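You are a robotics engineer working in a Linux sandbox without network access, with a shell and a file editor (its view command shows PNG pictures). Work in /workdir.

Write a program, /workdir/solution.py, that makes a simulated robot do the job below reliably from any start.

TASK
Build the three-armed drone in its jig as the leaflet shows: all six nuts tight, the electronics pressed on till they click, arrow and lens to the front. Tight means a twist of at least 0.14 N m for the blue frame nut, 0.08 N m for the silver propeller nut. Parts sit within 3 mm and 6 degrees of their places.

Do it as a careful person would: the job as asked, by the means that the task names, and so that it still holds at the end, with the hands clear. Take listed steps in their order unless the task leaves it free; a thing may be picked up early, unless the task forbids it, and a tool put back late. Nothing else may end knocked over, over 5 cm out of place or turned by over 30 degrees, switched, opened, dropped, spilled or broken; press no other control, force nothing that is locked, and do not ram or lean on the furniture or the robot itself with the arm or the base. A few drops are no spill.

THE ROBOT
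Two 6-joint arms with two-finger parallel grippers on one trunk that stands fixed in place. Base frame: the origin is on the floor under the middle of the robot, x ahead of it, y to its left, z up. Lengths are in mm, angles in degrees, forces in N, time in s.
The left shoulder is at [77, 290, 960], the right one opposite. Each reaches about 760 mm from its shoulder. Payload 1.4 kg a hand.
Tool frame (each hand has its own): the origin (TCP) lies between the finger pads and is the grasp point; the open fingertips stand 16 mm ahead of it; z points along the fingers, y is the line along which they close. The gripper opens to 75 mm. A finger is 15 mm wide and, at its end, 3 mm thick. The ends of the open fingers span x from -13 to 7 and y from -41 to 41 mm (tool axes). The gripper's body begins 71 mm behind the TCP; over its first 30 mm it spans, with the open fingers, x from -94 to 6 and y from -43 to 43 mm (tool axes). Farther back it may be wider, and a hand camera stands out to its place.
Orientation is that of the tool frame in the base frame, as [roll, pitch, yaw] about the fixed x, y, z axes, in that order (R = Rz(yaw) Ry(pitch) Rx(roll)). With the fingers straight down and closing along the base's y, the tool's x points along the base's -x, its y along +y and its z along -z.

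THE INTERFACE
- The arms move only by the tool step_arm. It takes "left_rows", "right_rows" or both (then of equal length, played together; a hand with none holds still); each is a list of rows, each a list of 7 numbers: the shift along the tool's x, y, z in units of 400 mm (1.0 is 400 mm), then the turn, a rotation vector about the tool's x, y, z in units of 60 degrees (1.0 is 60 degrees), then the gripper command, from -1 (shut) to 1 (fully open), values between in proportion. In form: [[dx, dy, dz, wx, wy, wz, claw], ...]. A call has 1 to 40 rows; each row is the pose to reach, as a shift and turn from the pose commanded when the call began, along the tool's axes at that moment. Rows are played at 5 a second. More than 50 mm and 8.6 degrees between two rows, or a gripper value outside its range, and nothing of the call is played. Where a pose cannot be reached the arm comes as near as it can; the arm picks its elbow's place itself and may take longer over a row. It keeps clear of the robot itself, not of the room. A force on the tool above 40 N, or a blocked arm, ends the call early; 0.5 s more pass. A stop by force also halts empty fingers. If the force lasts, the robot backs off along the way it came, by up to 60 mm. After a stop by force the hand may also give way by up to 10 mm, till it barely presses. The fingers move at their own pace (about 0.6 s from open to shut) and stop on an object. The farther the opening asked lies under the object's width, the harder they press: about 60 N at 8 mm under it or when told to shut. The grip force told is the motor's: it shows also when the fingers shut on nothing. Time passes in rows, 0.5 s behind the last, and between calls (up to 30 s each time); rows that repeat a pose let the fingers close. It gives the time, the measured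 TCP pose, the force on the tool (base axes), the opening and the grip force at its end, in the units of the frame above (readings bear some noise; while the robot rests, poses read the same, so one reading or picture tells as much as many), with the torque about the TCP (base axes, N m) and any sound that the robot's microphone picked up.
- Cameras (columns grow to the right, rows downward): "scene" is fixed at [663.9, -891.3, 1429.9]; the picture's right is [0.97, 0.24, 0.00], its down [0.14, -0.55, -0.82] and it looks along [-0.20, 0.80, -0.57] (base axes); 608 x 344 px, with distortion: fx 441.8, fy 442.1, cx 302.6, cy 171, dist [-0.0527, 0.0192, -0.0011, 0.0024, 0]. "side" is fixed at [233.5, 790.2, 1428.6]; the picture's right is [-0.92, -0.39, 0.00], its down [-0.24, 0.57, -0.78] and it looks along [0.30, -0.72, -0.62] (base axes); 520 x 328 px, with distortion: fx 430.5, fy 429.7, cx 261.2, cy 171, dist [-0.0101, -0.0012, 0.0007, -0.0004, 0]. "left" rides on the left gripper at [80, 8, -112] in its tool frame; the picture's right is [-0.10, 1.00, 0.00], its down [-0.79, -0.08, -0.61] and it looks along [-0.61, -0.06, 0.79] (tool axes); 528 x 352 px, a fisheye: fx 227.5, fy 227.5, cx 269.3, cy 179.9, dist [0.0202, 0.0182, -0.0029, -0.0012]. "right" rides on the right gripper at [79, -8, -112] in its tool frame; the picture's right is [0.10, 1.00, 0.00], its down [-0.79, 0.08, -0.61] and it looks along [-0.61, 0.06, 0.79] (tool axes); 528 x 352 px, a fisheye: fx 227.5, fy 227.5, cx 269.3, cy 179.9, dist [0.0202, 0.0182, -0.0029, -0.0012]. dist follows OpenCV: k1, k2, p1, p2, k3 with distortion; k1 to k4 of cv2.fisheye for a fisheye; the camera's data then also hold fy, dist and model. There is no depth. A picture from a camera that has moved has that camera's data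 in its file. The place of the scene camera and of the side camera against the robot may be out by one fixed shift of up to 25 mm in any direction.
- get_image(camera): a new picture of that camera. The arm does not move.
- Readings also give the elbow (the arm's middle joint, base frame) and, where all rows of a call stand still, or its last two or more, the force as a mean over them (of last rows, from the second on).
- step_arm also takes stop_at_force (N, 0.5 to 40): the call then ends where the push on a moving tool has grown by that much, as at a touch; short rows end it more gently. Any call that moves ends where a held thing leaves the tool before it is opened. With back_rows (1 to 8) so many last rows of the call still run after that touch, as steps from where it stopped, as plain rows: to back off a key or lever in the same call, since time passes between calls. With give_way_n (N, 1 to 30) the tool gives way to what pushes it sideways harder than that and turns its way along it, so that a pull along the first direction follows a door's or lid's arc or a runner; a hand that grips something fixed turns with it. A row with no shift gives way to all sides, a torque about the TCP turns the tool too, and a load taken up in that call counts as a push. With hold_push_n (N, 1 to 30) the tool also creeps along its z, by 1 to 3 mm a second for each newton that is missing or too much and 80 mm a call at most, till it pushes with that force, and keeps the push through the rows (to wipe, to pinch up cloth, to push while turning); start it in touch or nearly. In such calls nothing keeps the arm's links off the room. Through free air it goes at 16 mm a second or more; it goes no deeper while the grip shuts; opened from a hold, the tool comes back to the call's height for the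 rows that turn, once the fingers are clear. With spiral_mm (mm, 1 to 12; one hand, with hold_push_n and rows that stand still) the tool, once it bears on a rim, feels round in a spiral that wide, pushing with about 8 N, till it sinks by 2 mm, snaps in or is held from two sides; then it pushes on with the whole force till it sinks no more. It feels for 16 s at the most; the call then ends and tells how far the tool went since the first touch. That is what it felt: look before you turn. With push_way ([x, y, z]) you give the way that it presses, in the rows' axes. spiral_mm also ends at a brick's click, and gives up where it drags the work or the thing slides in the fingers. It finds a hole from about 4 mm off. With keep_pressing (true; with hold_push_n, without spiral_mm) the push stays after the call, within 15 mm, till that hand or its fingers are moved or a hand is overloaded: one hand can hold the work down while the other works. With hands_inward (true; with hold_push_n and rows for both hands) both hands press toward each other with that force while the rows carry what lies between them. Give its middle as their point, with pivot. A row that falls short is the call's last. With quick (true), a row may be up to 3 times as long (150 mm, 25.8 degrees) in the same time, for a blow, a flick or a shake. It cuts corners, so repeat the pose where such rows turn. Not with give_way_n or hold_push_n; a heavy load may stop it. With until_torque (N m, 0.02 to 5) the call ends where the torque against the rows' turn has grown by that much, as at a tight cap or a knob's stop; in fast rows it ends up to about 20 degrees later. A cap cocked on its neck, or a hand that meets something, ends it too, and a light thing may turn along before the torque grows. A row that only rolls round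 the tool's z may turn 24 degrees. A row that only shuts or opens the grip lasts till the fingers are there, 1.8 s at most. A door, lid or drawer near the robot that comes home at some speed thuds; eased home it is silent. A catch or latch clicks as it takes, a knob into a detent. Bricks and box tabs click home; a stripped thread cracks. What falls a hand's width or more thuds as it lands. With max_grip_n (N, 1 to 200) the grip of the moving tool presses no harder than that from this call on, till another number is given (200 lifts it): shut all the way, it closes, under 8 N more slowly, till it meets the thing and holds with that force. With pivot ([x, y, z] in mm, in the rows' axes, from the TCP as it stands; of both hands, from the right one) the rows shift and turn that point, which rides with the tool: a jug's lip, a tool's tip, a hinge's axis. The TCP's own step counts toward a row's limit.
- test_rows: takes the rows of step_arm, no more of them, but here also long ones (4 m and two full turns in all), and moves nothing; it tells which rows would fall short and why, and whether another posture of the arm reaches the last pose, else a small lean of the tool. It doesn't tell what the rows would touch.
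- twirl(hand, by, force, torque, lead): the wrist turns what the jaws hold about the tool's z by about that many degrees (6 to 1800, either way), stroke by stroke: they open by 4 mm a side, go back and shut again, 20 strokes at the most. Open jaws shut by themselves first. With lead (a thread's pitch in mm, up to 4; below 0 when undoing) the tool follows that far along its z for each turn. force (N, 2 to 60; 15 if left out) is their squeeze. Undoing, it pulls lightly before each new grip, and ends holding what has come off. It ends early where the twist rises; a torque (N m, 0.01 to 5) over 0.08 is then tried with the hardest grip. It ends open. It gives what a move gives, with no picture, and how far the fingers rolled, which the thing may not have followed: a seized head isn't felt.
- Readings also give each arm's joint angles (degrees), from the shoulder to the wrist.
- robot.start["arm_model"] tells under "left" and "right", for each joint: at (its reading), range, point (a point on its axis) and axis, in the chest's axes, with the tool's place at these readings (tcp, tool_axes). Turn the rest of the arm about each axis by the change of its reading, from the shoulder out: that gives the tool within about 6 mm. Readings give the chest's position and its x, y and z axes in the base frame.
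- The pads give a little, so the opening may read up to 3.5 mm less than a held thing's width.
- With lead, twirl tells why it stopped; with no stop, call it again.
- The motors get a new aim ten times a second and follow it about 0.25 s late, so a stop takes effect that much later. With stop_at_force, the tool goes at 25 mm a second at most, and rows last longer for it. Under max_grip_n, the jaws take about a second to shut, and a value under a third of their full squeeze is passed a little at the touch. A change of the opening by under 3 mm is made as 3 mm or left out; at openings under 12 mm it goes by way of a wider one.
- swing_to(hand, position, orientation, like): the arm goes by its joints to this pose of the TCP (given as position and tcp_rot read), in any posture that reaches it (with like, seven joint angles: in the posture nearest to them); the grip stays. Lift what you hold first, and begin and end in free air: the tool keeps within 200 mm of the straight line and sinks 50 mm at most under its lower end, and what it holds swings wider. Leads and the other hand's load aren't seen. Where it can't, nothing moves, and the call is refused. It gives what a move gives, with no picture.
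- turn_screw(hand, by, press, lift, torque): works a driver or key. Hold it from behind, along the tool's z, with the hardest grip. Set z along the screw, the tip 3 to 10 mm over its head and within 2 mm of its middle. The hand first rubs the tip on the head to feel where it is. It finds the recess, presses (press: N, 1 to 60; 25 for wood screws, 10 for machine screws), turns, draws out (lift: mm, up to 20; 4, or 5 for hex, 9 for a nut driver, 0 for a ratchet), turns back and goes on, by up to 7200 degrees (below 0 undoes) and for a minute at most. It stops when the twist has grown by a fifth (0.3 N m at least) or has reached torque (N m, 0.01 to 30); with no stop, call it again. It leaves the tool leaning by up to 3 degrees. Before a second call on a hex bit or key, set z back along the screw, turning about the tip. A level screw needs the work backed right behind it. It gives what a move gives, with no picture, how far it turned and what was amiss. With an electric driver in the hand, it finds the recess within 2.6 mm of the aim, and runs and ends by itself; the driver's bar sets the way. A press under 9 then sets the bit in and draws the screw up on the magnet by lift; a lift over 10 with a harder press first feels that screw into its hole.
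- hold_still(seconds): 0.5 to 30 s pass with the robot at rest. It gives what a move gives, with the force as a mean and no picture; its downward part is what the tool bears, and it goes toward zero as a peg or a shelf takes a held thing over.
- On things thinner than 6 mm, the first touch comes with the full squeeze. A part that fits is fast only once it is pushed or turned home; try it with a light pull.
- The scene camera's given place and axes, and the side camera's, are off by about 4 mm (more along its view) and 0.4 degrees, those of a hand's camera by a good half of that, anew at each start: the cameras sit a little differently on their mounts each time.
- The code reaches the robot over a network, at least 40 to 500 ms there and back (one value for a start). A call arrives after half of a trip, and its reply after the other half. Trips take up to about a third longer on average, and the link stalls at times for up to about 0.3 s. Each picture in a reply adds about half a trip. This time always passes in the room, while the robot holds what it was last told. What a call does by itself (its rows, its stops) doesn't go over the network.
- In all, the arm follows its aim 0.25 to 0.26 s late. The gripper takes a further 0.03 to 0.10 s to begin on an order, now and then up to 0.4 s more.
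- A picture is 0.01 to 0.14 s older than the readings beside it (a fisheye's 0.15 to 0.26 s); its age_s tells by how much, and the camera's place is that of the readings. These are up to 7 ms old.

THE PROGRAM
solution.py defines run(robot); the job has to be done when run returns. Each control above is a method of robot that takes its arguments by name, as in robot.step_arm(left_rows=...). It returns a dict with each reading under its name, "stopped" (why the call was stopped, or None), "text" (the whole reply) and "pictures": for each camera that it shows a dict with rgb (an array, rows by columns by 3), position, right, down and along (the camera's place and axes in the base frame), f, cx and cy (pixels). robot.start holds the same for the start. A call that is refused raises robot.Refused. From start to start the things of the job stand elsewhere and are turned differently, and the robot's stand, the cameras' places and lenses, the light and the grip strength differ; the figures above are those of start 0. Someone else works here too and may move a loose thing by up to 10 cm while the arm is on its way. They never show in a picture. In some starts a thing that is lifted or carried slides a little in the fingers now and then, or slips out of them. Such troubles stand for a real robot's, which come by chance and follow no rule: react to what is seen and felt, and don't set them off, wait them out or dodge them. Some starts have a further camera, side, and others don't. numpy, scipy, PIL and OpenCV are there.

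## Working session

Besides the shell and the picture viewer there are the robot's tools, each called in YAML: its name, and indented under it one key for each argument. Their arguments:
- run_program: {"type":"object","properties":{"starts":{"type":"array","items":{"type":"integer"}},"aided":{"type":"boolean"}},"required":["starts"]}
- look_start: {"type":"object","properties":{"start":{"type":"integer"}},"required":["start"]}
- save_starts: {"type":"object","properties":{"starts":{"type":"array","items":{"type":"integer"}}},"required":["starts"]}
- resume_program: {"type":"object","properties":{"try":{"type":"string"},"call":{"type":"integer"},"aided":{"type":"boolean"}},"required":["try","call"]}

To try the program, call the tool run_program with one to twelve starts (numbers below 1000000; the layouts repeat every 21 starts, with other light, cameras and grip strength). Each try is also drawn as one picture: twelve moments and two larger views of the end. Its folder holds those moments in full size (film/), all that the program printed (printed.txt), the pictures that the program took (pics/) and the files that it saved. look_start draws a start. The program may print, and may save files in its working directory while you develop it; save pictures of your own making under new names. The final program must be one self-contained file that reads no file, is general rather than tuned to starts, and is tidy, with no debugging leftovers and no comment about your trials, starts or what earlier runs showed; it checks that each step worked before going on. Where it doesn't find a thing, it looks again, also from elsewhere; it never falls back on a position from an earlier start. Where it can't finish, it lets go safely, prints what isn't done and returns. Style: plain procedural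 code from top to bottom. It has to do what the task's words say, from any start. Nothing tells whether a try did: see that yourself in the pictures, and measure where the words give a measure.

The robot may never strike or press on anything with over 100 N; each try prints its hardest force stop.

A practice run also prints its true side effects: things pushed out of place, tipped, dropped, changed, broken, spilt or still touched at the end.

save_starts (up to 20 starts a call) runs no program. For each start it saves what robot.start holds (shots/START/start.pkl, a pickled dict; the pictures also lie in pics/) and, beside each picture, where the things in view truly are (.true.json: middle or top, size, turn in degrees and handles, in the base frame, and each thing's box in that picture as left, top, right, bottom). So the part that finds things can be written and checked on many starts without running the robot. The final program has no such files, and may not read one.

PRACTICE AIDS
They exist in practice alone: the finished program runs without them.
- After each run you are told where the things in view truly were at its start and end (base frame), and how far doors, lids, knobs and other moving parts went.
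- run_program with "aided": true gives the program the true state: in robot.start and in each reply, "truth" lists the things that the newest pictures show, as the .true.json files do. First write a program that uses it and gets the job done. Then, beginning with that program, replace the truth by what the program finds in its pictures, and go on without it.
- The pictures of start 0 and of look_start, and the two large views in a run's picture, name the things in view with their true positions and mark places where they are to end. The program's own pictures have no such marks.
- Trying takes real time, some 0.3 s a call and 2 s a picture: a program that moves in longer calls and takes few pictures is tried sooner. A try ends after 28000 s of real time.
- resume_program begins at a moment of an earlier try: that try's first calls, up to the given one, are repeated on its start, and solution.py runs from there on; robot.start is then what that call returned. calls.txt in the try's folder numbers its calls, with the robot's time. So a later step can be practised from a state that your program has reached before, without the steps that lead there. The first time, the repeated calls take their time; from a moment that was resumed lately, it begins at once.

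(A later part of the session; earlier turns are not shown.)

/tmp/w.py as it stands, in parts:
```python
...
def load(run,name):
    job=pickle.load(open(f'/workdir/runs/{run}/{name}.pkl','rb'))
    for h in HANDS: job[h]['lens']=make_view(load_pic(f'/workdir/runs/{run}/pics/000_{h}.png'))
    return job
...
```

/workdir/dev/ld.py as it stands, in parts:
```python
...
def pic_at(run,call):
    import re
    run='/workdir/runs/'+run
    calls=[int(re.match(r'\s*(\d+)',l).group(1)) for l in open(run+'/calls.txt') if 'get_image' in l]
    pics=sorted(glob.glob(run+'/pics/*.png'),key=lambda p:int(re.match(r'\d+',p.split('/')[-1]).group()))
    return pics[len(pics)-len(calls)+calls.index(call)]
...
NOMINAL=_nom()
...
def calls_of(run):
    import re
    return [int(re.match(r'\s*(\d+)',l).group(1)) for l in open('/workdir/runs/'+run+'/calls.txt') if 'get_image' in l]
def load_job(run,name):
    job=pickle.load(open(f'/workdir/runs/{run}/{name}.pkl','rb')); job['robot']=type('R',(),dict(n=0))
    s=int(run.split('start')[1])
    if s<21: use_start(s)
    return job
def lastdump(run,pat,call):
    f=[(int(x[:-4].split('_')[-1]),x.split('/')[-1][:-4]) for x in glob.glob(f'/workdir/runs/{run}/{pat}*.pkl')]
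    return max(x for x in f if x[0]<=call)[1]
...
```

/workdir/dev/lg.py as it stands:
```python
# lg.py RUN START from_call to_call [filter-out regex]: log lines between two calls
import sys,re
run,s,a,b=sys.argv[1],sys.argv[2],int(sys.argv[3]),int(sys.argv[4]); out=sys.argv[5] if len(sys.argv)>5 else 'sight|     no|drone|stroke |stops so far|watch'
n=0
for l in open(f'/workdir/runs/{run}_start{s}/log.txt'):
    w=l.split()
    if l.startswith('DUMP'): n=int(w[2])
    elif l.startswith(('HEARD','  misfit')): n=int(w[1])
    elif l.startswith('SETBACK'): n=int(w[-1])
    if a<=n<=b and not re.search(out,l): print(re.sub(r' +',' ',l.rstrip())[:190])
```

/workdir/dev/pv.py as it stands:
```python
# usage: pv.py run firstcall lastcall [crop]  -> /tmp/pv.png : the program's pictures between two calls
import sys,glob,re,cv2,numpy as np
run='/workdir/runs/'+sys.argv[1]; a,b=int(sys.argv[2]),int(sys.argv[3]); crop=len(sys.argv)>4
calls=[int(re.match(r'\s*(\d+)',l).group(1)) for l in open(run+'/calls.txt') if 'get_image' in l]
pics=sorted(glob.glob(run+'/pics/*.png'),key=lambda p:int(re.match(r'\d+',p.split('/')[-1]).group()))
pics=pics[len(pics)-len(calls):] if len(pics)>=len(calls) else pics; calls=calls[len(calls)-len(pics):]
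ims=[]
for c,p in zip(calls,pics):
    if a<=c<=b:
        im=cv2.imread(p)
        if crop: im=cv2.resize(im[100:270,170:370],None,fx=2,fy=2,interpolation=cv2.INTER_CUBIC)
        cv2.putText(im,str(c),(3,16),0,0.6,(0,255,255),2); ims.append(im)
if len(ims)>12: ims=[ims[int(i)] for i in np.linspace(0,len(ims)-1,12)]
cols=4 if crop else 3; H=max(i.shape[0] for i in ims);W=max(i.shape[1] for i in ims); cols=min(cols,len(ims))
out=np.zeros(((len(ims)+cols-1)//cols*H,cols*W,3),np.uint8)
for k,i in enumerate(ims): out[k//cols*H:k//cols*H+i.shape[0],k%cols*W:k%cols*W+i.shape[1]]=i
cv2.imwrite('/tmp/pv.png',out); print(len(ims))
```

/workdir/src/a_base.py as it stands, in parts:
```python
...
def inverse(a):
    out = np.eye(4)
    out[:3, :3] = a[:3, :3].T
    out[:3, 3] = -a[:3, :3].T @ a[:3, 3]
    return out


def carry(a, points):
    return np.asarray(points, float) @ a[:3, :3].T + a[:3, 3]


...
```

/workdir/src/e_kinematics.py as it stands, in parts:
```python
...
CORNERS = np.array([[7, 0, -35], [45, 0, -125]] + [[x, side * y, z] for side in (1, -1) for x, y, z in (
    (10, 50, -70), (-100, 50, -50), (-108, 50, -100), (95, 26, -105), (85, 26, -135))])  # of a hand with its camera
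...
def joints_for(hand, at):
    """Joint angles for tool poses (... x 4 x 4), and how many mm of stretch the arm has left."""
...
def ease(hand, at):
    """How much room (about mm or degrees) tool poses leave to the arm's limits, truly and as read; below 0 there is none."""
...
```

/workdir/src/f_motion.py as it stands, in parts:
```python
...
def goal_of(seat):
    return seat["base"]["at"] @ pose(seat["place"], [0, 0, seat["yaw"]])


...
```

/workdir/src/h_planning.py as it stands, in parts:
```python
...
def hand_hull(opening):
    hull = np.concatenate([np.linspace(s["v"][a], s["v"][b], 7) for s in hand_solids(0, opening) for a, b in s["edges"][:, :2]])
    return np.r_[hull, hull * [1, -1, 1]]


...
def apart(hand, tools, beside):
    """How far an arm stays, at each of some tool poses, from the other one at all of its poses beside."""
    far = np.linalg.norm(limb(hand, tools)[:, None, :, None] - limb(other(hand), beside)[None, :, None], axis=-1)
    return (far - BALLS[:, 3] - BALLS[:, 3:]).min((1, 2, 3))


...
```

View /tmp/pv.png

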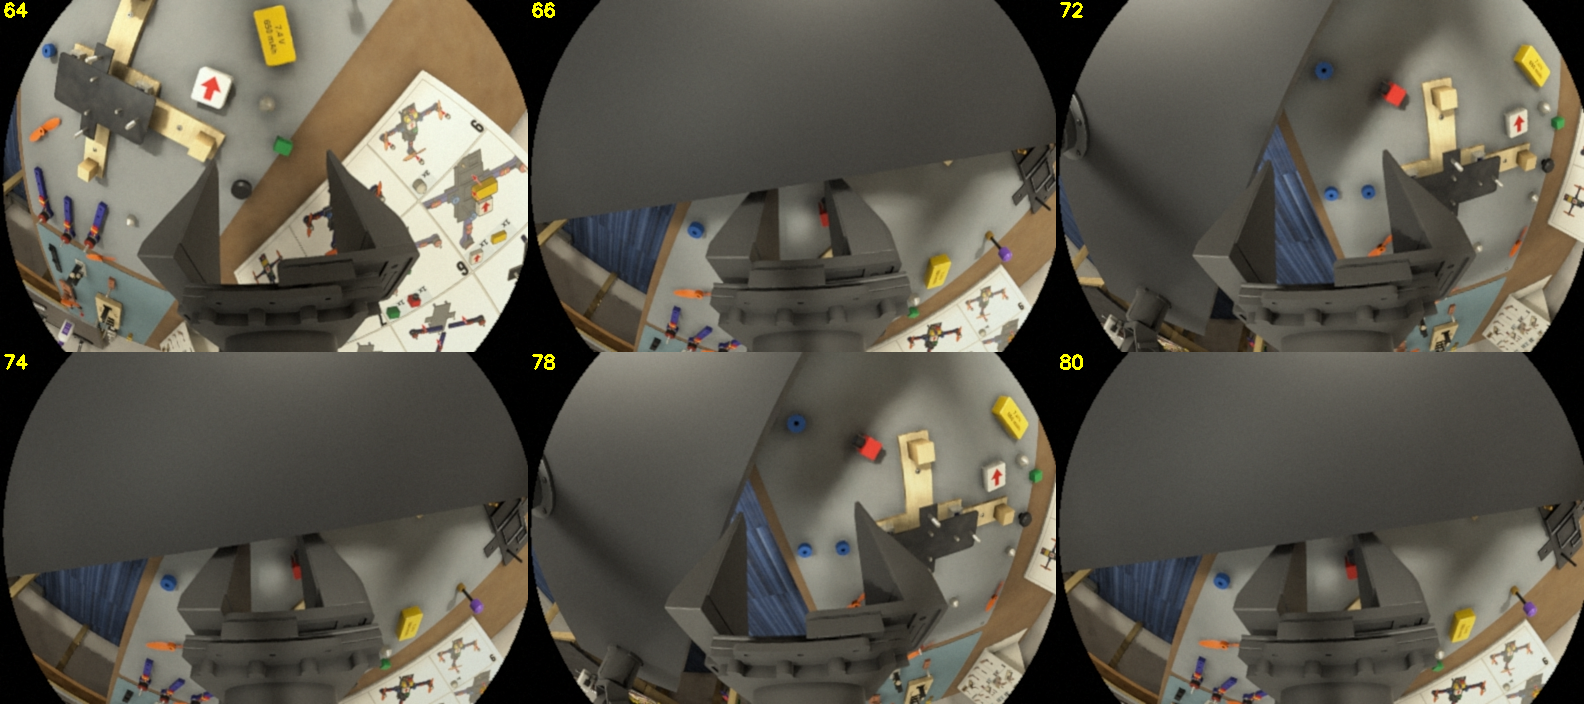

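```bash
cd /workdir && grep -h "HEARD" runs/043_start8/log.txt | cut -c1-330 | awk '{k=$4$5$6$7$8; if(c[k]++<3) print}' | head -20; echo; for s in 2 4 5 6 9 10 14 17 18; do grep -h "HEARD" runs/043_start$s/log.txt | grep -v "heard: " | cut -c1-260 | head -3; done
```

```text
HEARD 32 76.0 ["left hand out of reach, approached as far as the arm can: row 7 (row 7: the arm would meet the robot's body; short by 6.0 mm and 0.0 degrees)"]
HEARD 45 120.2 ["left hand out of reach, approached as far as the arm can: row 19 (row 19: the arm would meet the robot's body; short by 4.0 mm and 0.0 degrees)"]
HEARD 69 188.4 ['stops so far: 1', "stopped in row 21 (left hand): the arm was blocked (arm near the robot's body); the commanded pose is now the measured one"]
HEARD 70 189.4 ['stops so far: 1']
HEARD 71 190.3 ['stops so far: 1']
HEARD 73 201.7 ['stops so far: 1']
HEARD 83 232.5 ['stops so far: 2', "stopped in row 21 (left hand): the arm was blocked (arm near the robot's body); the commanded pose is now the measured one"]
HEARD 84 233.7 ['stops so far: 2']
HEARD 86 245.5 ['stops so far: 2']
HEARD 88 247.5 ['stops so far: 2']
HEARD 90 255.1 ['stops so far: 3', "stopped in row 22 (left hand): the arm was blocked (arm near the robot's body); the commanded pose is now the measured one"]
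HEARD 91 256.1 ['stops so far: 3']
HEARD 92 257.0 ['stops so far: 3']
HEARD 94 268.5 ['stops so far: 3']
HEARD 98 277.6 ['stops so far: 4', "stopped in row 21 (left hand): the arm was blocked (arm near the robot's body); the commanded pose is now the measured one"]
HEARD 99 278.5 ['stops so far: 4']
HEARD 100 279.5 ['stops so far: 4']
HEARD 102 290.8 ['stops so far: 4']
HEARD 106 300.2 ['stops so far: 5', "stopped in row 21 (left hand): the arm was blocked (arm near the robot's body); the commanded pose is now the measured one"]
HEARD 107 301.1 ['stops so far: 5']

HEARD 135 318.9 ["left hand out of reach, approached as far as the arm can: row 25 (row 25: the arm would meet the robot's body; short by 5.0 mm and 0.0 degrees)"]
HEARD 196 507.5 ['stopped in row 4 (left hand): the held thing left the tool; the commanded pose is now the measured one']
```

```bash
cd /workdir && grep -h "HEARD" runs/043_start8/log.txt | sed "s/'stops so far: [0-9]*',\? \?//" | grep -v "\[\]" | awk '$2>180' | cut -c1-300 | head -14; cat > /tmp/d5.py <<'EOF'
exec(open('/workdir/dev/ld.py').read())
run='043_start8'
job=load_job(run,lastdump(run,'held1',230)); h='right'; part=job[h]['held']; seat=job['seats'][1]
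t=goal_of(seat)@inverse(part['grip']); print(t[:3,3],joints_for(h,t),ease(h,t),carry(t,CORNERS))
EOF
python /tmp/d5.py; python dev/pv.py 043_start8 212 213
```

```text
HEARD 210 540.8 ['right hand out of reach, approached as far as the arm can: row 7 (row 7: the arm would meet the other arm; short by 5.0 mm and 0.0 degrees)', ]
HEARD 215 545.3 ['right hand out of reach, approached as far as the arm can: row 4 (row 4: the arm would meet the other arm; short by 5.0 mm and 0.0 degrees)', ]
HEARD 220 549.8 ['right hand out of reach, approached as far as the arm can: row 4 (row 4: the arm would meet the other arm; short by 5.0 mm and 0.0 degrees)', ]
HEARD 225 554.5 ['right hand out of reach, approached as far as the arm can: row 4 (row 4: the arm would meet the other arm; short by 4.0 mm and 0.0 degrees)', ]
HEARD 230 558.9 ['right hand out of reach, approached as far as the arm can: row 4 (row 4: the arm would meet the other arm; short by 4.0 mm and 0.0 degrees)', ]
HEARD 235 563.7 ['right hand out of reach, approached as far as the arm can: row 4 (row 4: the arm would meet the other arm; short by 3.0 mm and 0.0 degrees)', ]
HEARD 240 568.7 ['right hand out of reach, approached as far as the arm can: row 5 (row 5: the arm would meet the other arm; short by 4.0 mm and 0.0 degrees)', ]
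HEARD 254 588.9 ['right hand out of reach, approached as far as the arm can: row 5 (row 5: the arm would meet the other arm; short by 5.0 mm and 0.0 degrees)', ]
HEARD 264 601.7 ['right hand out of reach, approached as far as the arm can: row 3 (row 3: the arm would meet the other arm; short by 4.0 mm and 0.0 degrees)', ]
HEARD 271 610.3 ['right hand out of reach, approached as far as the arm can: row 4 (row 4: the arm would meet the other arm; short by 4.0 mm and 0.0 degrees)', ]
HEARD 281 623.0 ['right hand out of reach, approached as far as the arm can: row 3 (row 3: the arm would meet the other arm; short by 4.0 mm and 0.0 degrees)', ]
HEARD 288 631.0 ['right hand out of reach, approached as far as the arm can: row 3 (row 3: the arm would meet the other arm; short by 3.0 mm and 0.0 degrees)', ]
HEARD 295 639.4 ['right hand out of reach, approached as far as the arm can: row 3 (row 3: the arm would meet the other arm; short by 3.0 mm and 0.0 degrees)', ]
HEARD 380 800.9 ["left hand out of reach, approached as far as the arm can: row 6 (row 6: the arm would meet the robot's body; short by 9.0 mm and 1.0 degrees)", ]
[435.08  25.18 788.22] (array([39.28, 61.12, 54.91, 63.28, 80.03, 84.25]), np.float64(32.90734159120427)) 24.71916718847742 [[426.05  34.48 821.48]
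 [388.89  72.33 903.52]
 [455.19  76.31 855.16]
 [534.16  -2.83 854.54]
 [533.79  -2.07 905.17]
 [374.86 122.99 875.01]
 [378.26 119.82 906.29]
 [384.41   5.68 855.69]
 [463.38 -73.46 855.08]
 [463.01 -72.71 905.7 ]
 [338.05  86.25 875.29]
 [341.45  83.08 906.57]]
2
```

View /tmp/pv.png

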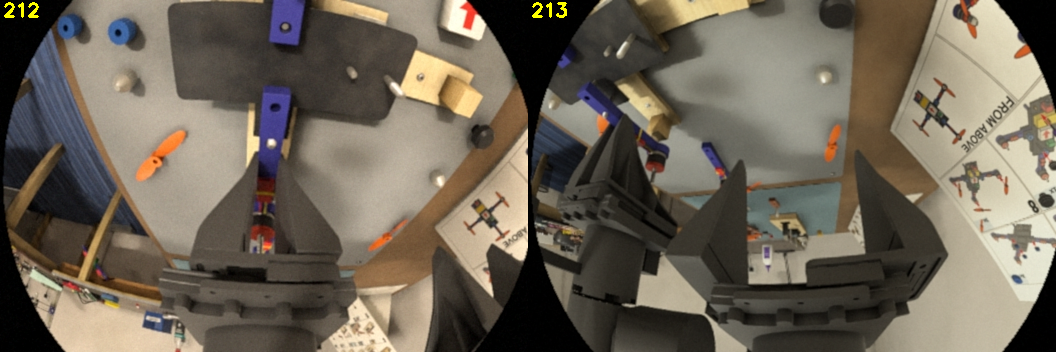

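```bash
cd /workdir && grep -c "meet the other arm" runs/039_start*/log.txt runs/043_start*/log.txt | grep -v ":0"; grep -h "meet the other arm" runs/039_start*/log.txt | cut -c1-190 | head -12; cat > /tmp/d6.py <<'EOF'
exec(open('/workdir/dev/ld.py').read())
import re
def hull_gap(job,ta,wa,tb,wb):
    return KDTree(carry(ta,hand_hull(round(wa)))).query(carry(tb,hand_hull(round(wb))))[0].min()
for run in sorted(x.split('/')[-1] for x in glob.glob('/workdir/runs/043_start*')):
    C=calls_of(run); job=load_job(run,lastdump(run,'seat',9999)); out=[]
    bad=[int(l.split()[1]) for l in open(f'/workdir/runs/{run}/log.txt') if 'meet the other arm' in l]
    for c in C:
        if c-1 in C and c>60:
            ps=[pic_at(run,k) for k in (c-1,c)]; hs=['left' if 'left' in p else 'right' for p in ps]
            if hs[0]==hs[1]: continue
            T=[]
            for p,h in zip(ps,hs):
                d=json.load(open(p[:-4]+'.json')); at=np.eye(4); at[:3,:3]=np.c_[d['right'],d['down'],d['along']]; at[:3,3]=d['position']; T.append(at@inverse(NOMINAL[h]))
            a=apart(hs[0],T[0][None],T[1][None])[0]
            out.append((round(a),round(hull_gap(job,T[0],14,T[1],75)),any(0<c-b<=4 for b in bad)))
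    print(run,sorted(set(out))[:9])
EOF
python /tmp/d6.py
```

```text
runs/039_start9/log.txt:9
runs/043_start8/log.txt:13
HEARD 1182 2412.4 ['right hand out of reach, approached as far as the arm can: row 2 (row 2: the arm would meet the other arm; short by 6.0 mm and 5.0 degrees)', 'stops so far: 5']
HEARD 1186 2416.3 ['right hand out of reach, approached as far as the arm can: row 1 (row 1: the arm would meet the other arm; short by 8.0 mm and 2.0 degrees)', 'stops so far: 5']
HEARD 1190 2420.8 ['right hand out of reach, approached as far as the arm can: row 1 (row 1: the arm would meet the other arm; short by 6.0 mm and 1.0 degrees)', 'stops so far: 5']
HEARD 1194 2424.8 ['right hand out of reach, approached as far as the arm can: row 1 (row 1: the arm would meet the other arm; short by 5.0 mm and 1.0 degrees)', 'stops so far: 5']
HEARD 1198 2429.0 ['right hand out of reach, approached as far as the arm can: row 1 (row 1: the arm would meet the other arm; short by 5.0 mm and 1.0 degrees)', 'stops so far: 5']
HEARD 1202 2433.3 ['right hand out of reach, approached as far as the arm can: row 1 (row 1: the arm would meet the other arm; short by 10.0 mm and 2.0 degrees)', 'stops so far: 5']
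HEARD 1206 2437.5 ['right hand out of reach, approached as far as the arm can: row 1 (row 1: the arm would meet the other arm; short by 9.0 mm and 2.0 degrees)', 'stops so far: 5']
HEARD 1210 2441.0 ['right hand out of reach, approached as far as the arm can: row 1 (row 1: the arm would meet the other arm; short by 12.0 mm and 2.0 degrees)', 'stops so far: 5']
HEARD 1217 2449.3 ['right hand out of reach, approached as far as the arm can: row 2 (row 2: the arm would meet the other arm; short by 6.0 mm and 0.0 degrees)', 'stops so far: 5']
043_start10 [(28, 33, False), (29, 33, False), (29, 34, False), (32, 9, False), (32, 43, False), (33, 36, False), (33, 44, False), (33, 45, False), (34, 11, False)]
043_start14 [(26, 7, False), (26, 11, False), (27, 0, False), (27, 2, False), (27, 6, False), (27, 8, False), (29, 2, False), (30, 2, False), (31, 10, False)]
043_start17 [(26, 26, False), (28, 26, False), (29, 26, False), (31, 10, False), (31, 12, False), (33, 8, False), (36, 12, False), (48, 37, False), (48, 38, False)]
043_start18 [(41, 40, False), (42, 41, False), (43, 7, False), (43, 42, False), (44, 11, False), (44, 43, False), (45, 11, False), (45, 15, False), (45, 45, False)]
043_start2 [(31, 10, False), (34, 10, False), (34, 12, False), (35, 2, False), (35, 12, False), (36, 1, False), (36, 2, False), (36, 7, False), (37, 3, False)]
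043_start4 [(32, 9, False), (35, 11, False), (37, 13, False), (39, 40, False), (39, 41, False), (40, 14, False), (40, 41, False), (40, 42, False), (40, 43, False)]
043_start5 [(24, 22, False), (24, 23, False), (25, 21, False), (26, 24, False), (26, 26, False), (27, 26, False), (28, 3, False), (28, 5, False), (29, 4, False)]
043_start6 [(32, 39, False), (33, 41, False), (34, 41, False), (36, 41, False), (38, 25, False), (38, 26, False), (41, 18, False), (41, 20, False), (41, 46, False)]
043_start8 [(14, 22, False), (15, 21, False), (15, 22, False), (16, 22, False), (16, 22, True), (17, 23, False), (17, 23, True), (17, 24, False), (18, 24, False)]
043_start9 [(37, 23, False), (37, 24, False), (38, 10, False), (38, 23, False), (38, 24, False), (38, 25, False), (39, 11, False), (39, 22, False), (40, 13, False)]
```

```bash
cd /workdir && python dev/lg.py 043 10 235 320 'sight|     no|drone|stroke |stops so far|depth|  held|misfit|watch' | cut -c1-200 | head -50; python dev/pv.py 043_start10 236 262
```

```text
DUMP seat14 235 t 521.6
PLAN propeller right -11.7 False (1, -45, 40, 4) [ 434.33 -280.36]
take propeller right (1, -45, 40, 4) 0.9 [-0.66 -0.24 -0.55 -0.16 -0.27 -0.91] [ 650.17 -233.15 741.55]
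 TRUTH orange propeller [ 175.58 -151.66 3. ] [101.0, 14.0, 8.0] 86.68 {'tilt': 0, 'foot_top_z': [742.0, 750.0]}
 miss [-0.14 -2.05 -2.97] 0.87 None 0.75
 miss [-0.29 -1.49 0.09] 0.75 1.1 -0.04
 width 0.8 [ 0.85 -0.95 -0.83 0.67 -0.09 0.22]
SETBACK the fingers did not close on the propeller 244
PLAN propeller right -16.17 False (1, -30, 50, 4) [ 414.29 -259.92]
take propeller right (1, -30, 50, 4) 0.87 [-0.38 -3.23 -2.8 -0.07 0.48 -0.41] [ 725.75 -353.08 739.31]
 TRUTH orange propeller [ 255.95 -267.72 1. ] [101.0, 14.0, 8.0] -128.32 {'tilt': 0, 'foot_top_z': [740.0, 748.0]}
 miss [ 0.02 -2.14 -1.83] 0.74 None 1.1
 miss [-2.13 0.65 0.29] 0.49 0.46 0.67
 width 12.5 [ 0.86 1.33 -1.59 -0.78 0.58 -0.06]
 put down [-0.23 -0.56 0.38 -0.96 0.02 0.49] [-2.3 0.5 6.4]
 found propeller 0.82 0.98 [ 415.1 -261.25 742.89] 132.85 1.14
PLAN propeller right 2.49 True (0, 180, 10, 5.5) [ 475.84 -202.12]
take propeller right (0, 180, 10, 5.5) 0.95 [-0.56 0.67 0.42 -0.2 -0.37 -0.41] [ 414.54 -260.58 743.31]
 TRUTH orange propeller [ -60.04 -185.44 3. ] [101.0, 14.0, 8.0] 133.68 {'tilt': 0, 'foot_top_z': [742.0, 750.0]}
 miss [0.17 0.89 0.63] 0.93 None 0.31
 miss [-2.09 0.14 0.28] 0.91 -0.39 0.31
 width 13.3 [ 1.44 -1.44 -0.56 0.14 0.18 -0.17]
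DUMP held14 286 t 664.6
CHECK propeller 0.85 [-0.45 0.1 -0.39 -2.55 -2.62 -0. ]
 TRUTH orange propeller [ 0.25 -124.72 61. ] [101.0, 14.0, 8.0] -134.32 {'tilt': 0, 'foot_top_z': [800.0, 808.0]}
DUMP seat15 307 t 701.9
9
```

View /tmp/pv.png

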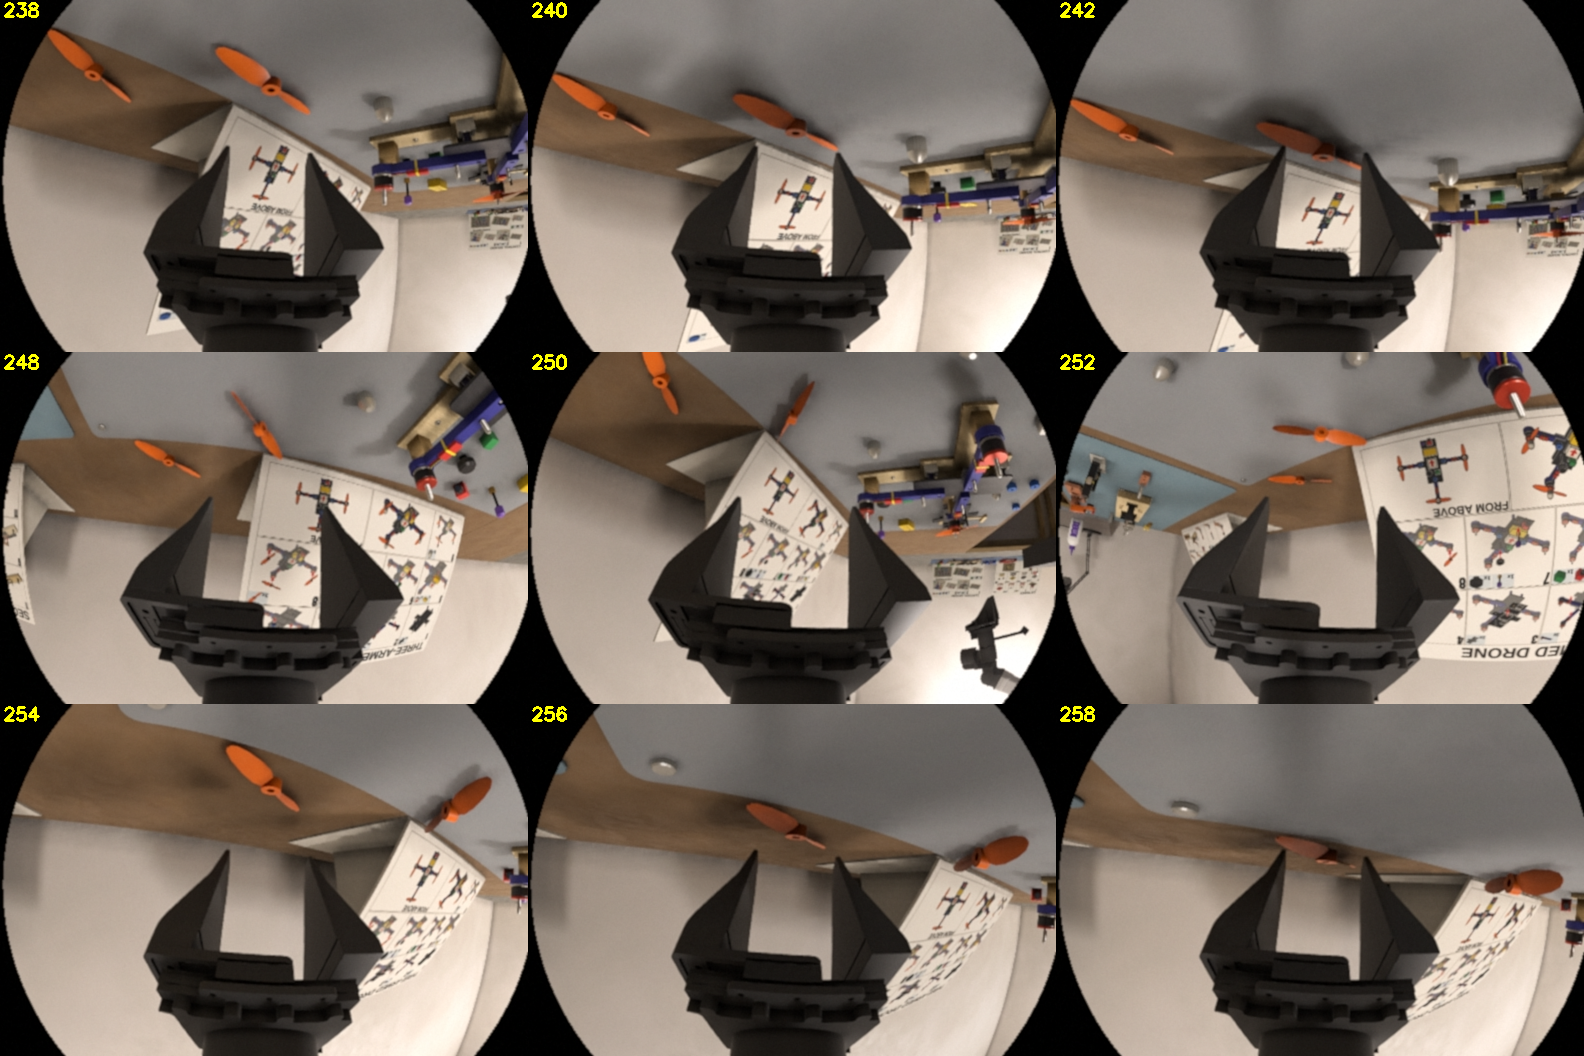

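```bash
cd /workdir && sed -n 1,200p src/c_models.py | grep -n -i -A12 "propeller\|tipped" | cut -c1-220 | head -90; cat src/g_finding.py
```

```text
7:SYMMETRY = {"frame nut": 24, "battery": 2, "receiver": 2, "antenna": 24, "GPS": 24, "propeller": 2, "propeller nut": 24}
8:KIT = {"arm": 3, "plate": 1, "propeller": 3, "battery": 1, "controller": 1, "camera": 1, "frame nut": 3, "receiver": 1,
9:       "antenna": 1, "GPS": 1, "propeller nut": 3}
10:LONG = ("arm", "plate", "propeller")
11-STUDS = [(0, 44), (0, -44), (64, 0)]
12-PINS = [(0, 20), (0, -20), (40, 0)]
13-POCKETS = {"camera": (-76, 6, 8, 9.5), "battery": (-42, 0, 14, 27), "controller": (2, 0, 17, 17),
14-           "receiver": (38, 15, 7, 9)}
15-
16-
17-def chamfered(x0, x1, y, c):
18-    return np.array([[x0 + c, -y], [x1 - c, -y], [x1, c - y], [x1, y - c], [x1 - c, y], [x0 + c, y], [x0, y - c], [x0, c - y]])
19-
20-
21-def peg(radius, z0, z1, colour, x=0.0, y=0.0, trust=0.5):
22-    return [rod(radius, z0, z1 - 2, colour, x, y, trust=trust), rod(radius, z1 - 2, z1, colour, x, y, radius / 2, trust=0)]
--
64:def propeller_shape():
65-    half = np.array([[5, 4.7], [15, 7.3], [27, 7.6], [40, 6.1], [47, 4.1], [50.5, 1]])
66-    blade = np.r_[half * [1, -1], half[::-1]]
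67-    return shape([rod(7, 0, 8, ORANGE), bore(2, 8)] + [
68-        solid(blade, -0.4, 0.4, ORANGE, at=pose(turn=[0, 0, a]) @ pose([0, 0, 3.5], [17, 0, 0])) for a in (0, 180)])
69-
70-
71-SHAPES = {
72:    "jig": jig_shape(), "table": table_shape(), "lower plate": lower_plate_shape(), "plate": plate_shape(), "propeller": propeller_shape(),
73-    "arm": shape([solid(rect(-32, 74, -7, 7), 0, 8.8, NAVY), rod(13.3, 0, 8.8, NAVY, 82), rod(10.5, 8.8, 21.5, BLACK, 82, trust=0.3),
74-                  rod(11.6, 21.5, 24.4, RED, 82), *peg(2.6, 24.4, 44.5, STEEL, 82), solid(rect(29.8, 54, -5.9, 5.9), 8.8, 12.8, RED),
75-                  solid(rect(40.3, 44.1, -7.1, 7.1), 0, 13.4, YELLOW), bore(2.1, 8.8), bore(2.1, 8.8, -24)]),
76-    "frame nut": shape([rod(8.6, 0.7, 11.8, BLUE), rod(7, 0, 0.7, BLUE, trust=0), bore(2.3, 11.8)]),
77:    "propeller nut": shape([rod(8.1, 0, 11, (132, 127, 116)), rod(8.1, 11, 16, SILVER, top=5.5),
78-                            rod(5.5, 16, 19, SILVER, top=1.5)], faint=True),
79-    "controller": shape([solid(chamfered(-17, 17, 17, 1.5), 0, 14, WHITE), solid(rect(-0.5, 11.3, -3.6, 3.6), 13, 14.1, RED),
80-                         solid(np.array([[-12.7, 0], [-0.5, -10.4], [-0.5, 10.4]]), 13, 14.1, RED)]),
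81-    "battery": shape([solid(chamfered(-13.8, 13.8, 26.6, 1), 0, 17.5, YELLOW)]),
82-    "camera": shape([solid(rect(-8, 8, -9.3, 9.3), 0, 20.8, RED), rod(5.5, 8, 17.3, (35, 35, 35), at=pose([0, 0, 13.8], [0, -90, 0]))]),
83-    "receiver": shape([solid(rect(-6.8, 6.8, -8.8, 8.8), 0, 14, GREEN)]),
84-    "antenna": shape([rod(5.7, 0, 8, BRASS), rod(1.8, 8, 36.5, BLACK), rod(7.3, 36.5, 48, PURPLE), rod(7.3, 48, 51, PURPLE, top=4, trust=0.3)]),
85-    "GPS": shape([rod(5.3, 0, 10, BLACK), rod(12.7, 10, 16, (35, 35, 35)), rod(12.7, 16, 19.5, (40, 40, 40), top=9.7)]),
86-}
87-
88-
89:# Turns after which a part that has been tipped over comes to rest. Each such rest counts as a kind of its own.
90:TIPS = {"arm": [(96, -5, 0), (-96, -5, 0)], "frame nut": [(0, 90, 0)], "propeller nut": [(0, 90, 0)], "antenna": [(0, 87.5, 0)],
91-        "GPS": [(0, 54, 0), (0, 90, 0), (0, 180, 0)], "battery": [(0, 90, 0), (90, 0, 0)], "receiver": [(90, 0, 0)],
92-        "controller": [(0, 180, 0), (0, 90, 0), (0, -90, 0), (90, 0, 0), (-90, 0, 0)],
93-        "camera": [(0, -42, 0), (0, 90, 0), (90, 0, 0), (-90, 0, 0), (0, 180, 0)]}
94-
95-
96-def resting(form, turn):
97-    """The pose in which a shape lies on the ground, over the origin, after a turn."""
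98-    points = carry(pose(turn=turn), np.r_[form["a"], form["b"]])
99-    return pose([*-(points.min(0) + points.max(0))[:2] / 2, -points[:, 2].min()], turn)
100-
101-
102:def tipped_shape(form, turn):
103:    """A tipped shape, with the pose that rights it, or lays it on its side if it is upside down."""
104-    rest, better = resting(form, turn), resting(form, np.multiply(turn, 0.5 * (180 in turn)))
105-    return dict(merged([(form, rest)]), faint=form["faint"], rest=rest, righted=better @ inverse(rest))
106-
107-
108:SHAPES.update({f"{kind}, tipped by {turn}": tipped_shape(SHAPES[kind], turn) for kind in TIPS for turn in TIPS[kind]})
109-
110-
111-def upright(kind):
112-    return kind.split(",")[0]
113-
114-
115-def finger_shape(opening):
116-    """The two fingers as the cameras show them, and the gripper's body, in the tool's axes."""
117-    solids = [solid(rect(-94, 14, -62, 62), -130, -62, (62, 62, 62), trust=0)]
118-    for side in (1, -1):
119-        tip, waist, root = (rect(x, 6.8, *sorted((side * (opening / 2 + a), side * (opening / 2 + b))))
120-                            for x, a, b in ((-4.3, 0, 2.1), (-25.3, 0, 6.9), (-66, 3.1, 29)))

# ---------------------------------------------------------------- finding things by their colours

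# Ranges of hue, saturation and value.
COLOURS = {"wood": (32, 47, 0.17, 0.5, 115, 999), "blue": (208, 229, 0.38, 1, 75, 999), "navy": (231, 255, 0.3, 1, 35, 999),
           "purple": (256, 290, 0.3, 1, 60, 999), "red": (-12, 12, 0.42, 1, 60, 999), "orange": (13, 29, 0.6, 1, 130, 999),
           "yellow": (43, 58, 0.52, 1, 85, 999), "green": (100, 165, 0.3, 1, 40, 999), "white": (-20, 340, 0, 0.15, 178, 999),
           "dark": (-20, 340, 0, 0.4, 0, 90), "metal": (-20, 340, 0, 0.27, 75, 205)}
CELL = 2.0


def has_colour(rgb, name):
    hue, saturation, value = np.moveaxis(cv2.cvtColor(np.float32(rgb), cv2.COLOR_RGB2HSV), -1, 0)
    a, b, c, d, e, f = COLOURS[name]
    return ((hue - a) % 360 <= b - a) & (c <= saturation) & (saturation <= d) & (e <= value) & (value <= f)


def colour_mask(view, name):
    """The pixels of a colour; metal is told from the mat by being a little warmer than its surroundings."""
    if name not in view:
        rgb = cv2.GaussianBlur(view["rgb"], (0, 0), 1.0 if name == "metal" else 0.6)
        view[name] = has_colour(rgb, name)
        if name == "metal":
            warmth = tint_image(view, True)[..., 2]
            view[name] &= warmth > np.clip(cv2.medianBlur(np.uint8(warmth + 50), 45), 35, 60) - 34.0
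            view[name] &= cv2.dilate(warmth, np.ones((3, 3))) < 75
    return np.float32(view[name])


def level_grid(half):
    return np.pad(np.moveaxis(np.mgrid[-half[0]:half[0] + 0.1:CELL, -half[1]:half[1] + 0.1:CELL], 0, -1), ((0, 0), (0, 0), (0, 1)))


def top_view(form, rest):
    """A resting shape as seen from above: for its main colours their name, height and cells, and all of its cells."""
    floor = level_grid([CELL * (np.linalg.norm(carry(rest, form["a"])[:, :2], axis=1).max() // CELL + 5)] * 2)
    far, body, part = (m.reshape(floor.shape[:2]) for m in cast([(form, rest)], 1e5 * UP, unit(floor.reshape(-1, 3) - 1e5 * UP))[:3])
    layers = [(name, has_colour(form["colour"][part], name) & (body >= 0)) for name in COLOURS]
    layers = [(name, own) for name, own in layers if own.sum() > (0.9 if name == "metal" else 0.1) * (body >= 0).sum()]
    return [(name, np.median(1e5 - far[own]), np.float32(own)) for name, own in layers], np.float32(body >= 0)


def colour_map(views, name, area, half):
    """How much the views show a colour at each cell of a level area around a pose."""
    cells, total, weights = carry(area, level_grid(half)), 0, 1e-4
    for view in views:
        to = view["at"][:3, 3] - cells[::3, ::3]
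        sharp = (to[..., 2] / np.linalg.norm(to, axis=-1) ** 3 * view["f"][0] ** 2) ** 1.5
        both = cv2.warpAffine(np.float32(np.dstack([project(view, cells[::3, ::3]), sharp])), 3 * np.eye(2, 3), cells.shape[1::-1],
                              borderMode=cv2.BORDER_REPLICATE)
        weight = both[..., 2] * cv2.remap(view["free"], both[..., :2], None, cv2.INTER_LINEAR)
        total, weights = total + weight * sample(colour_mask(view, name), both[..., :2]), weights + weight
    return np.float32(total / weights)


def mask_out(view, known):
    """Takes the pixels that known things cover out of the view's free ones."""
    if "free" not in view:
        pixels = pixel_grid(view, 2)
        view.update(rays=unproject(view, pixels), free=np.float32(in_picture(view, pixel_grid(view, 1), 1)))
    high, wide = view["free"].shape
    clear = np.float32(cast(known, view["at"][:3, 3], view["rays"])[1] < 0).reshape((high + 1) // 2, -1)
    view["free"] *= cv2.resize(cv2.erode(clear, np.ones((3, 3))), (wide, high), interpolation=cv2.INTER_NEAREST)


def search(views, form, rest, area, half, yaws, count):
    """The poses in an area at which a shape's colours match the views best, with their scores."""
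    layers, whole = top_view(form, rest)
    maps = [colour_map(views, name, raised(area, height), half) for name, height, own in layers]
    ring = cv2.dilate(whole, np.ones((9, 9))) - cv2.dilate(whole, np.ones((3, 3)))
    best = turn = -np.ones_like(maps[0])
    for yaw in yaws:
        spin = cv2.getRotationMatrix2D((len(whole) // 2,) * 2, float(yaw), 1)
        patterns = [cv2.warpAffine(own / own.sum() - 0.8 * ring / ring.sum() - 0.3 * (whole - own) / whole.sum(), spin, own.shape)
                    for name, height, own in layers]
        scores = [cv2.filter2D(seen, -1, pattern, borderType=cv2.BORDER_CONSTANT) for seen, pattern in zip(maps, patterns)]
        score = (np.mean(scores, 0) + np.min(scores, 0)) / 2
        best, turn = np.maximum(score, best), np.where(score > best, yaw, turn)
    peaks = np.argwhere((best == cv2.dilate(best, np.ones((9, 9)))) & (best > 0.1) & (reach_to(carry(area, level_grid(half))) < 775))
    peaks = sorted(map(tuple, peaks), key=lambda cell: -best[cell])[:count]
    return [(best[cell], area @ pose([*(np.array(cell) * CELL - half), 0], [0, 0, turn[cell]]) @ rest) for cell in peaks]


def fit_part(job, part, at, views, slack, span=0):
    """The share of a standing part's edges that the views show near a pose, and the pose at which they do."""
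    form = SHAPES[part["kind"]]
    others = bodies(job, part, near=at[:3, 3]) + carried(job, views[-1]) + [(SHAPES["table"], job["jig"])]
    start = slide(views[-1], form, at, span, others) if span else at
    return fit(views, form, start, slack, others, (5, 3, 2, 1.5) if span else (3, 2, 1.5), carry(at, form["middle"].mean(0)), at)[::-1]


def refit(job, part, views, slack, span=0):
    """Corrects a standing part's pose from views. Tells what share of its edges is where it should be."""
    share, at = fit_part(job, part, part["at"], views, slack, span)
    if share > 0.3:
        part["at"] = at
    return share


def best_views(views, form, at):
    """The three views that show a shape best, the best one last."""
    points = carry(at, form["middle"])

    def worth(view):
        to = view["at"][:3, 3] - points
        return np.mean(sample(view["free"], project(view, points)) * to[:, 2] / np.linalg.norm(to, axis=1) ** 3)
    ranked = sorted(views, key=worth)[-3:]
    return [view for view in ranked if worth(view) >= 0.3 * worth(ranked[-1])]


def in_view(job, part, view):
    """Whether other things leave most of a part's edges to be seen."""
    seen, whole = (len(outline(view, SHAPES[part["kind"]], part["at"], others)["edge"]) for others in (bodies(job, part), ()))
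    return seen > 0.5 * whole


def missing(job, kind):
    return KIT[kind] - sum(upright(part["kind"]) == kind for part in job["parts"])


def middle_of(kind, at):
    return carry(at, (SHAPES[kind]["a"].min(0) + SHAPES[kind]["a"].max(0)) / 2)


def confirm(job, kind, at, views):
    """The part near a pose, or turned on the spot, that fits the best views best, with the share of its edges found."""
    views, best = best_views(views, SHAPES[kind], at), dict(share=0)
    slack = {"plate": [4, 4, 6, 4, 4, 8], "propeller": [4, 4, 1.5, 2, 2, 8]}.get(kind, [4, 4, 0.7, 1, 1, 8])
    for yaw in range(0, 360 // SYMMETRY.get(kind, 1), 180 if upright(kind) in LONG else 30):
        for height in (0, 6) if kind == "plate" else (0,):
            trials = [dict(kind=kind, state="loose", at=about(middle_of(kind, at), height * UP, yaw * UP) @ at) for view in views]
            share = np.mean([refit(job, part, [view], slack, 7) for part, view in zip(trials, views)])
            best = dict(trials[-1], share=share) if share > best["share"] else best
    return best


def candidates(job, kind, views, area, half):
    """The parts of a kind that the views seem to show, each with the score of its colours."""
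    yaws = range(0, 360 // SYMMETRY.get(kind, 1), 8 if upright(kind) in LONG else 15)
    found = search(views, SHAPES[kind], np.eye(4), area, half, yaws, missing(job, upright(kind)) + (7 if kind == "propeller nut" else 2))
    found = [(score, confirm(job, kind, at, views)) for score, at in found if score > max(0.5 * found[0][0], 0.3 * (kind not in KIT))]
    return [(score, part) for score, part in found if part["share"] > 0.3]


def doubtful(part):
    return part["kind"] not in KIT or part["share"] < 0.7 - 0.1 * SHAPES[part["kind"]]["faint"]


def find_parts(job, views, area, half):
    """Looks in the views for the parts whose place is not known; for tipped ones where upright ones fit badly."""
    for view in views:
        view.pop("free", None)
        mask_out(view, view["near"] + bodies(job) + carried(job, view))
    for kind in KIT:
        found = candidates(job, kind, views, area, half) if missing(job, kind) else []
        if sum(part["share"] > 0.78 for score, part in found) < missing(job, kind):
            tipped = [entry for name in SHAPES if name.startswith(kind + ",") for entry in candidates(job, name, views, area, half)]
            found += [(score - 0.25, part) for score, part in tipped] + [
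                (score, confirm(job, kind, part["at"], views)) for score, part in sorted(tipped, key=lambda entry: -entry[0])[:KIT[kind]]]
        for score, part in sorted(found, key=lambda entry: -entry[0] - 3 * entry[1]["share"]):
            if part["share"] > 0.3: say("     no", part["kind"], score, part["share"], part["at"][:3, 3], heading(part["at"]), lean(part["at"]))  #DBG
            alike = [middle_of(p["kind"], p["at"]) for p in job["parts"] if upright(p["kind"]) == kind]
            if missing(job, kind) and part["share"] > max(0.3, 0.725 + 0.175 * SHAPES[kind]["faint"] - score / 2) \
                    and all(np.linalg.norm(middle - middle_of(part["kind"], part["at"])) > 14 for middle in alike):
                say("  found", part["kind"], score, part["share"], part["at"][:3, 3], heading(part["at"]), lean(part["at"]))  #DBG
                job["parts"].append(part)
                for view in views:
                    mask_out(view, [(SHAPES[part["kind"]], part["at"])])
```

```bash
cd /workdir && grep -h "TRUTH orange" runs/043_start*/log.txt | grep -v "'tilt': [0-3]," | cut -c1-200 | head; python dev/lg.py 043 6 280 365 'sight|     no|drone|stroke |stops so far|depth|  held|misfit|watch|antenna' | cut -c1-170 | head -50;  python dev/lg.py 043 18 0 145 'sight|     no|drone|stroke |stops so far|depth|  held|misfit|watch|jig|miss|width|put down' | cut -c1-170 | tail -n +20
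```

```text
   TRUTH orange propeller [ -78.56 -395.67    2.  ] [101.0, 14.0, 8.0] -176.32 {'tilt': 11, 'foot_top_z': [739.0, 751.0]}
   TRUTH orange propeller [ -43.97 -370.3     3.  ] [101.0, 14.0, 8.0] 158.34 {'tilt': 12, 'foot_top_z': [736.0, 755.0]}
   TRUTH orange propeller [221.21 -42.     3.  ] [101.0, 14.0, 8.0] -156.65 {'tilt': 6, 'foot_top_z': [736.0, 755.0]}
   TRUTH orange propeller [ 183.07 -137.54    3.  ] [101.0, 14.0, 8.0] -129.8 {'tilt': 180, 'foot_top_z': [742.0, 750.0]}
   TRUTH orange propeller [  1.15 126.83  61.  ] [101.0, 14.0, 8.0] -134.8 {'tilt': 180, 'foot_top_z': [800.0, 808.0]}
   TRUTH orange propeller [ -54.56 -398.78    3.  ] [101.0, 14.0, 8.0] -3.22 {'tilt': 16, 'foot_top_z': [739.0, 752.0]}
DUMP seat15 280 t 592.7
 TRUTH orange propeller [228.49 30.62 1. ] [101.0, 14.0, 8.0] 125.2 {'tilt': 1, 'foot_top_z': [739.0, 749.0]}
 miss [ 0.52 3.23 -1.13] 0.84 None 35.49
 miss [-0.78 -0.54 -1.7 ] 0.86 None 35.5
 miss [-0.65 -1. -0.9 ] 0.82 None 35.48
 width 14.2 [ 0.87 -1.11 0.47 -0.07 0.42 0.16]
 put down [ 0.32 0.76 3.3 0.06 -0.07 0.39] [-0.2 1.2 4.8]
PLAN propeller left -19.65 False (3, 195, 50, 2.5) [415.38 178.87]
take propeller left (3, 195, 50, 2.5) 0.88 [ 1.02 -0.58 -1.02 0.21 0.35 0.1 ] [703.58 53.34 740.61]
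 TRUTH orange propeller [228.49 30.62 1. ] [101.0, 14.0, 8.0] 125.2 {'tilt': 1, 'foot_top_z': [739.0, 749.0]}
 miss [-1.03 0.59 -1.75] 0.79 None 0
 miss [ 1.1 -0.36 0.41] 0.63 1.28 0
 width 0.0 [-1. 0.44 0.56 0.3 0.47 -0. ]
 put down [-1.01 0.13 -1.31 0.32 -0.12 -0.25] [-0.5 -0.6 0.6]
 found propeller 0.8 0.96 [705.67 57.09 741.42] 129.17 0.48
PLAN propeller left -20.96 False (5, 195, 50, 2.5) [415.38 178.87]
take propeller left (5, 195, 50, 2.5) 0.87 [0.75 0.69 0.24 0.68 0.42 0.33] [706.41 57.77 741.66]
 TRUTH orange propeller [233.48 32.63 1. ] [101.0, 14.0, 8.0] 129.2 {'tilt': 0, 'foot_top_z': [740.0, 748.0]}
 miss [-0.45 1.95 -0.42] 0.78 None 0
 miss [0.74 1.44 0.41] 0.64 1.36 0
 width 0.0 [-0.17 1.6 -0.44 0.42 0.46 0.24]
 put down [-0.35 0.23 -1.76 0. -0.19 -0.07] [-0.6 0.6 1.4]
 found propeller 0.8 0.94 [710.15 59.14 741.28] 132.94 0.71
PLAN propeller left -23.28 False (3, 180, 50, 2.5) [335.13 39.6 ]
take propeller left (3, 180, 50, 2.5) 0.88 [ 2.08 -0.13 0.28 0.06 0.36 -0.06] [712.23 59.01 741.56]
 TRUTH orange propeller [237.47 35.65 1. ] [101.0, 14.0, 8.0] 133.2 {'tilt': 0, 'foot_top_z': [740.0, 748.0]}
 miss [ 2.09 1.04 -0.29] 0.83 None 0
 miss [-0.92 -0.43 0.41] 0.7 0.6 0
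 width 0.0 [-0.12 -0.97 -0.5 0.4 0.48 0.05]
 put down [ 3.03 -1.65 1.02 -0.48 -0.81 0.01] [-0.9 0. 2.6]
 found propeller 0.67 0.96 [335.59 37.9 744.04] 68.58 1.87
PLAN propeller right -0.5 True (0, 0, 50, 7.5) [621.25 21.99]
take propeller right (0, 0, 50, 7.5) 0.88 [-1.19 -1.86 -0.59 0.72 -0.34 -0.18] [334.39 36.04 743.44]
 TRUTH orange propeller [-140.45 13.34 3. ] [101.0, 14.0, 8.0] 68.2 {'tilt': 0, 'foot_top_z': [742.0, 750.0]}
 miss [-0.79 0.45 -0.01] 0.79 None -1.19
 miss [-1.34 -0.51 -1.21] 0.72 0.77 -1.89
 width 12.7 [ 1.57 1.03 0.05 -0.32 0.13 0.03]
HARD propeller nut -inf 2.2 [563.62 452.86]
PLAN propeller nut left 2.89 False (0, 75, 0, 7.5) [454.83 484.8 ]
take propeller nut left (0, 75, 0, 7.5) 0.89 [ 0.75 0.69 -0.13 -0. -0.01 -0.61] [564.37 453.55 741.98]
 TRUTH silver propeller nut [192.49 -7.19 8. ] [16.0, 16.0, 19.0] -70.29 {'tilt': 0, 'foot_top_z': [742.0, 761.0]}
 found propeller nut 0.95 0.81 [456.23 481.8 741.97] -0.19 0.09
HARD propeller -50.01 -50.01 [800.67 248.45]
COMB propeller left [ 41.33 -15.02 3.55] 48.0
 comb down [ 0.14 0.75 -1.59 0.18 -0.03 0.24] [-0.43 0.11 -1.02 0.55 -0.25 -0.47]
 combed [ 2.68 5.21 -1.47 0.1 -0.9 0.52] [ 5.1 0.7 -0.9]
 found propeller 0.88 0.96 [797.11 247.67 742.16] 168.08 1.08
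HARD propeller -39.38 -45.47 [797.11 247.67]
PLAN propeller left -37.18 False (7, 180, 52, 2.5) [397.69 568.77]
take propeller left (7, 180, 52, 2.5) 0.93 [ 2.26 3.03 -1.36 -0.36 -0.22 -0.17] [799.37 250.7 740.8 ]
 TRUTH orange propeller [ 214.96 -318.43 3. ] [101.0, 14.0, 8.0] 122.71 {'tilt': 0, 'foot_top_z': [742.0, 750.0]}
 found propeller 0.31 0.98 [401.84 559.76 743.42] 160.41 0.91
HARD propeller nut -21.61 5.4 [472.65 436.49]
PLAN propeller nut left 5.4 False (0, 15, 0, 7.5) [440.93 442.35]
take propeller nut left (0, 15, 0, 7.5) 0.89 [ 0.5 0.35 -0.36 0.16 -0.07 -0.24] [473.15 436.84 741.67]
 TRUTH silver propeller nut [116.39 46.94 8. ] [16.0, 16.0, 19.0] -85.29 {'tilt': 0, 'foot_top_z': [742.0, 761.0]}
 found propeller nut 0.94 0.83 [398.63 494.17 742. ] -1.18 0.06
HARD propeller nut -10.59 3.91 [549.86 366.65]
PLAN propeller nut left 4.94 False (0, 240, 0, 7.5) [440.93 442.35]
take propeller nut left (0, 240, 0, 7.5) 0.66 [ 2.05 0.51 -0.02 -0.04 -0.22 0.24] [551.91 367.16 741.99]
 TRUTH silver propeller nut [122.23 -57.04 8. ] [16.0, 16.0, 19.0] -93.29 {'tilt': 0, 'foot_top_z': [742.0, 761.0]}
 found propeller nut 0.89 0.86 [443.12 440.53 742.04] 0.78 0.05
HARD camera -9.0 5.4 [348.6 234.16]
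PLAN camera left 5.4 False (0, 180, 0, 7.5) [374.42 150.19]
take camera left (0, 180, 0, 7.5) 0.85 [ 0.83 -0.67 -0.02 -0.2 -0.45 -1.35] [349.43 233.49 742.13]
 TRUTH nose camera [-112.3 -10.6 9. ] [19.0, 26.0, 21.0] 27.71 {'tilt': 0, 'foot_top_z': [742.0, 763.0]}
 found camera 0.73 0.96 [376.47 151.57 742.1 ] 59.18 0.28
DUMP seat0 145 t 383.6
PLAN arm left 3.4 False (0, 0, 0, 5.5) [377.9 616.74]
take arm left (0, 0, 0, 5.5) 0.8 [-0.59 2.82 2.04 -0.38 -0.34 0.42] [433.94 103.25 744.69]
 TRUTH motor arm [-140.07 -190.06 21. ] [128.0, 27.0, 44.0] -77.29 {'tilt': 0, 'foot_top_z': [742.0, 786.0]}
 found arm 0.7 0.88 [377.4 614.95 744.68] 134.2 0.7
PLAN arm left 4.06 True (1, 180, 0, 7.5) [393.12 350.01]
take arm left (1, 180, 0, 7.5) 0.84 [0.09 0.18 1.22 0.58 1.54 0.47] [377.5 615.13 745.9 ]
 TRUTH motor arm [176.91 268.67 21. ] [128.0, 27.0, 44.0] 88.71 {'tilt': 0, 'foot_top_z': [742.0, 786.0]}
```

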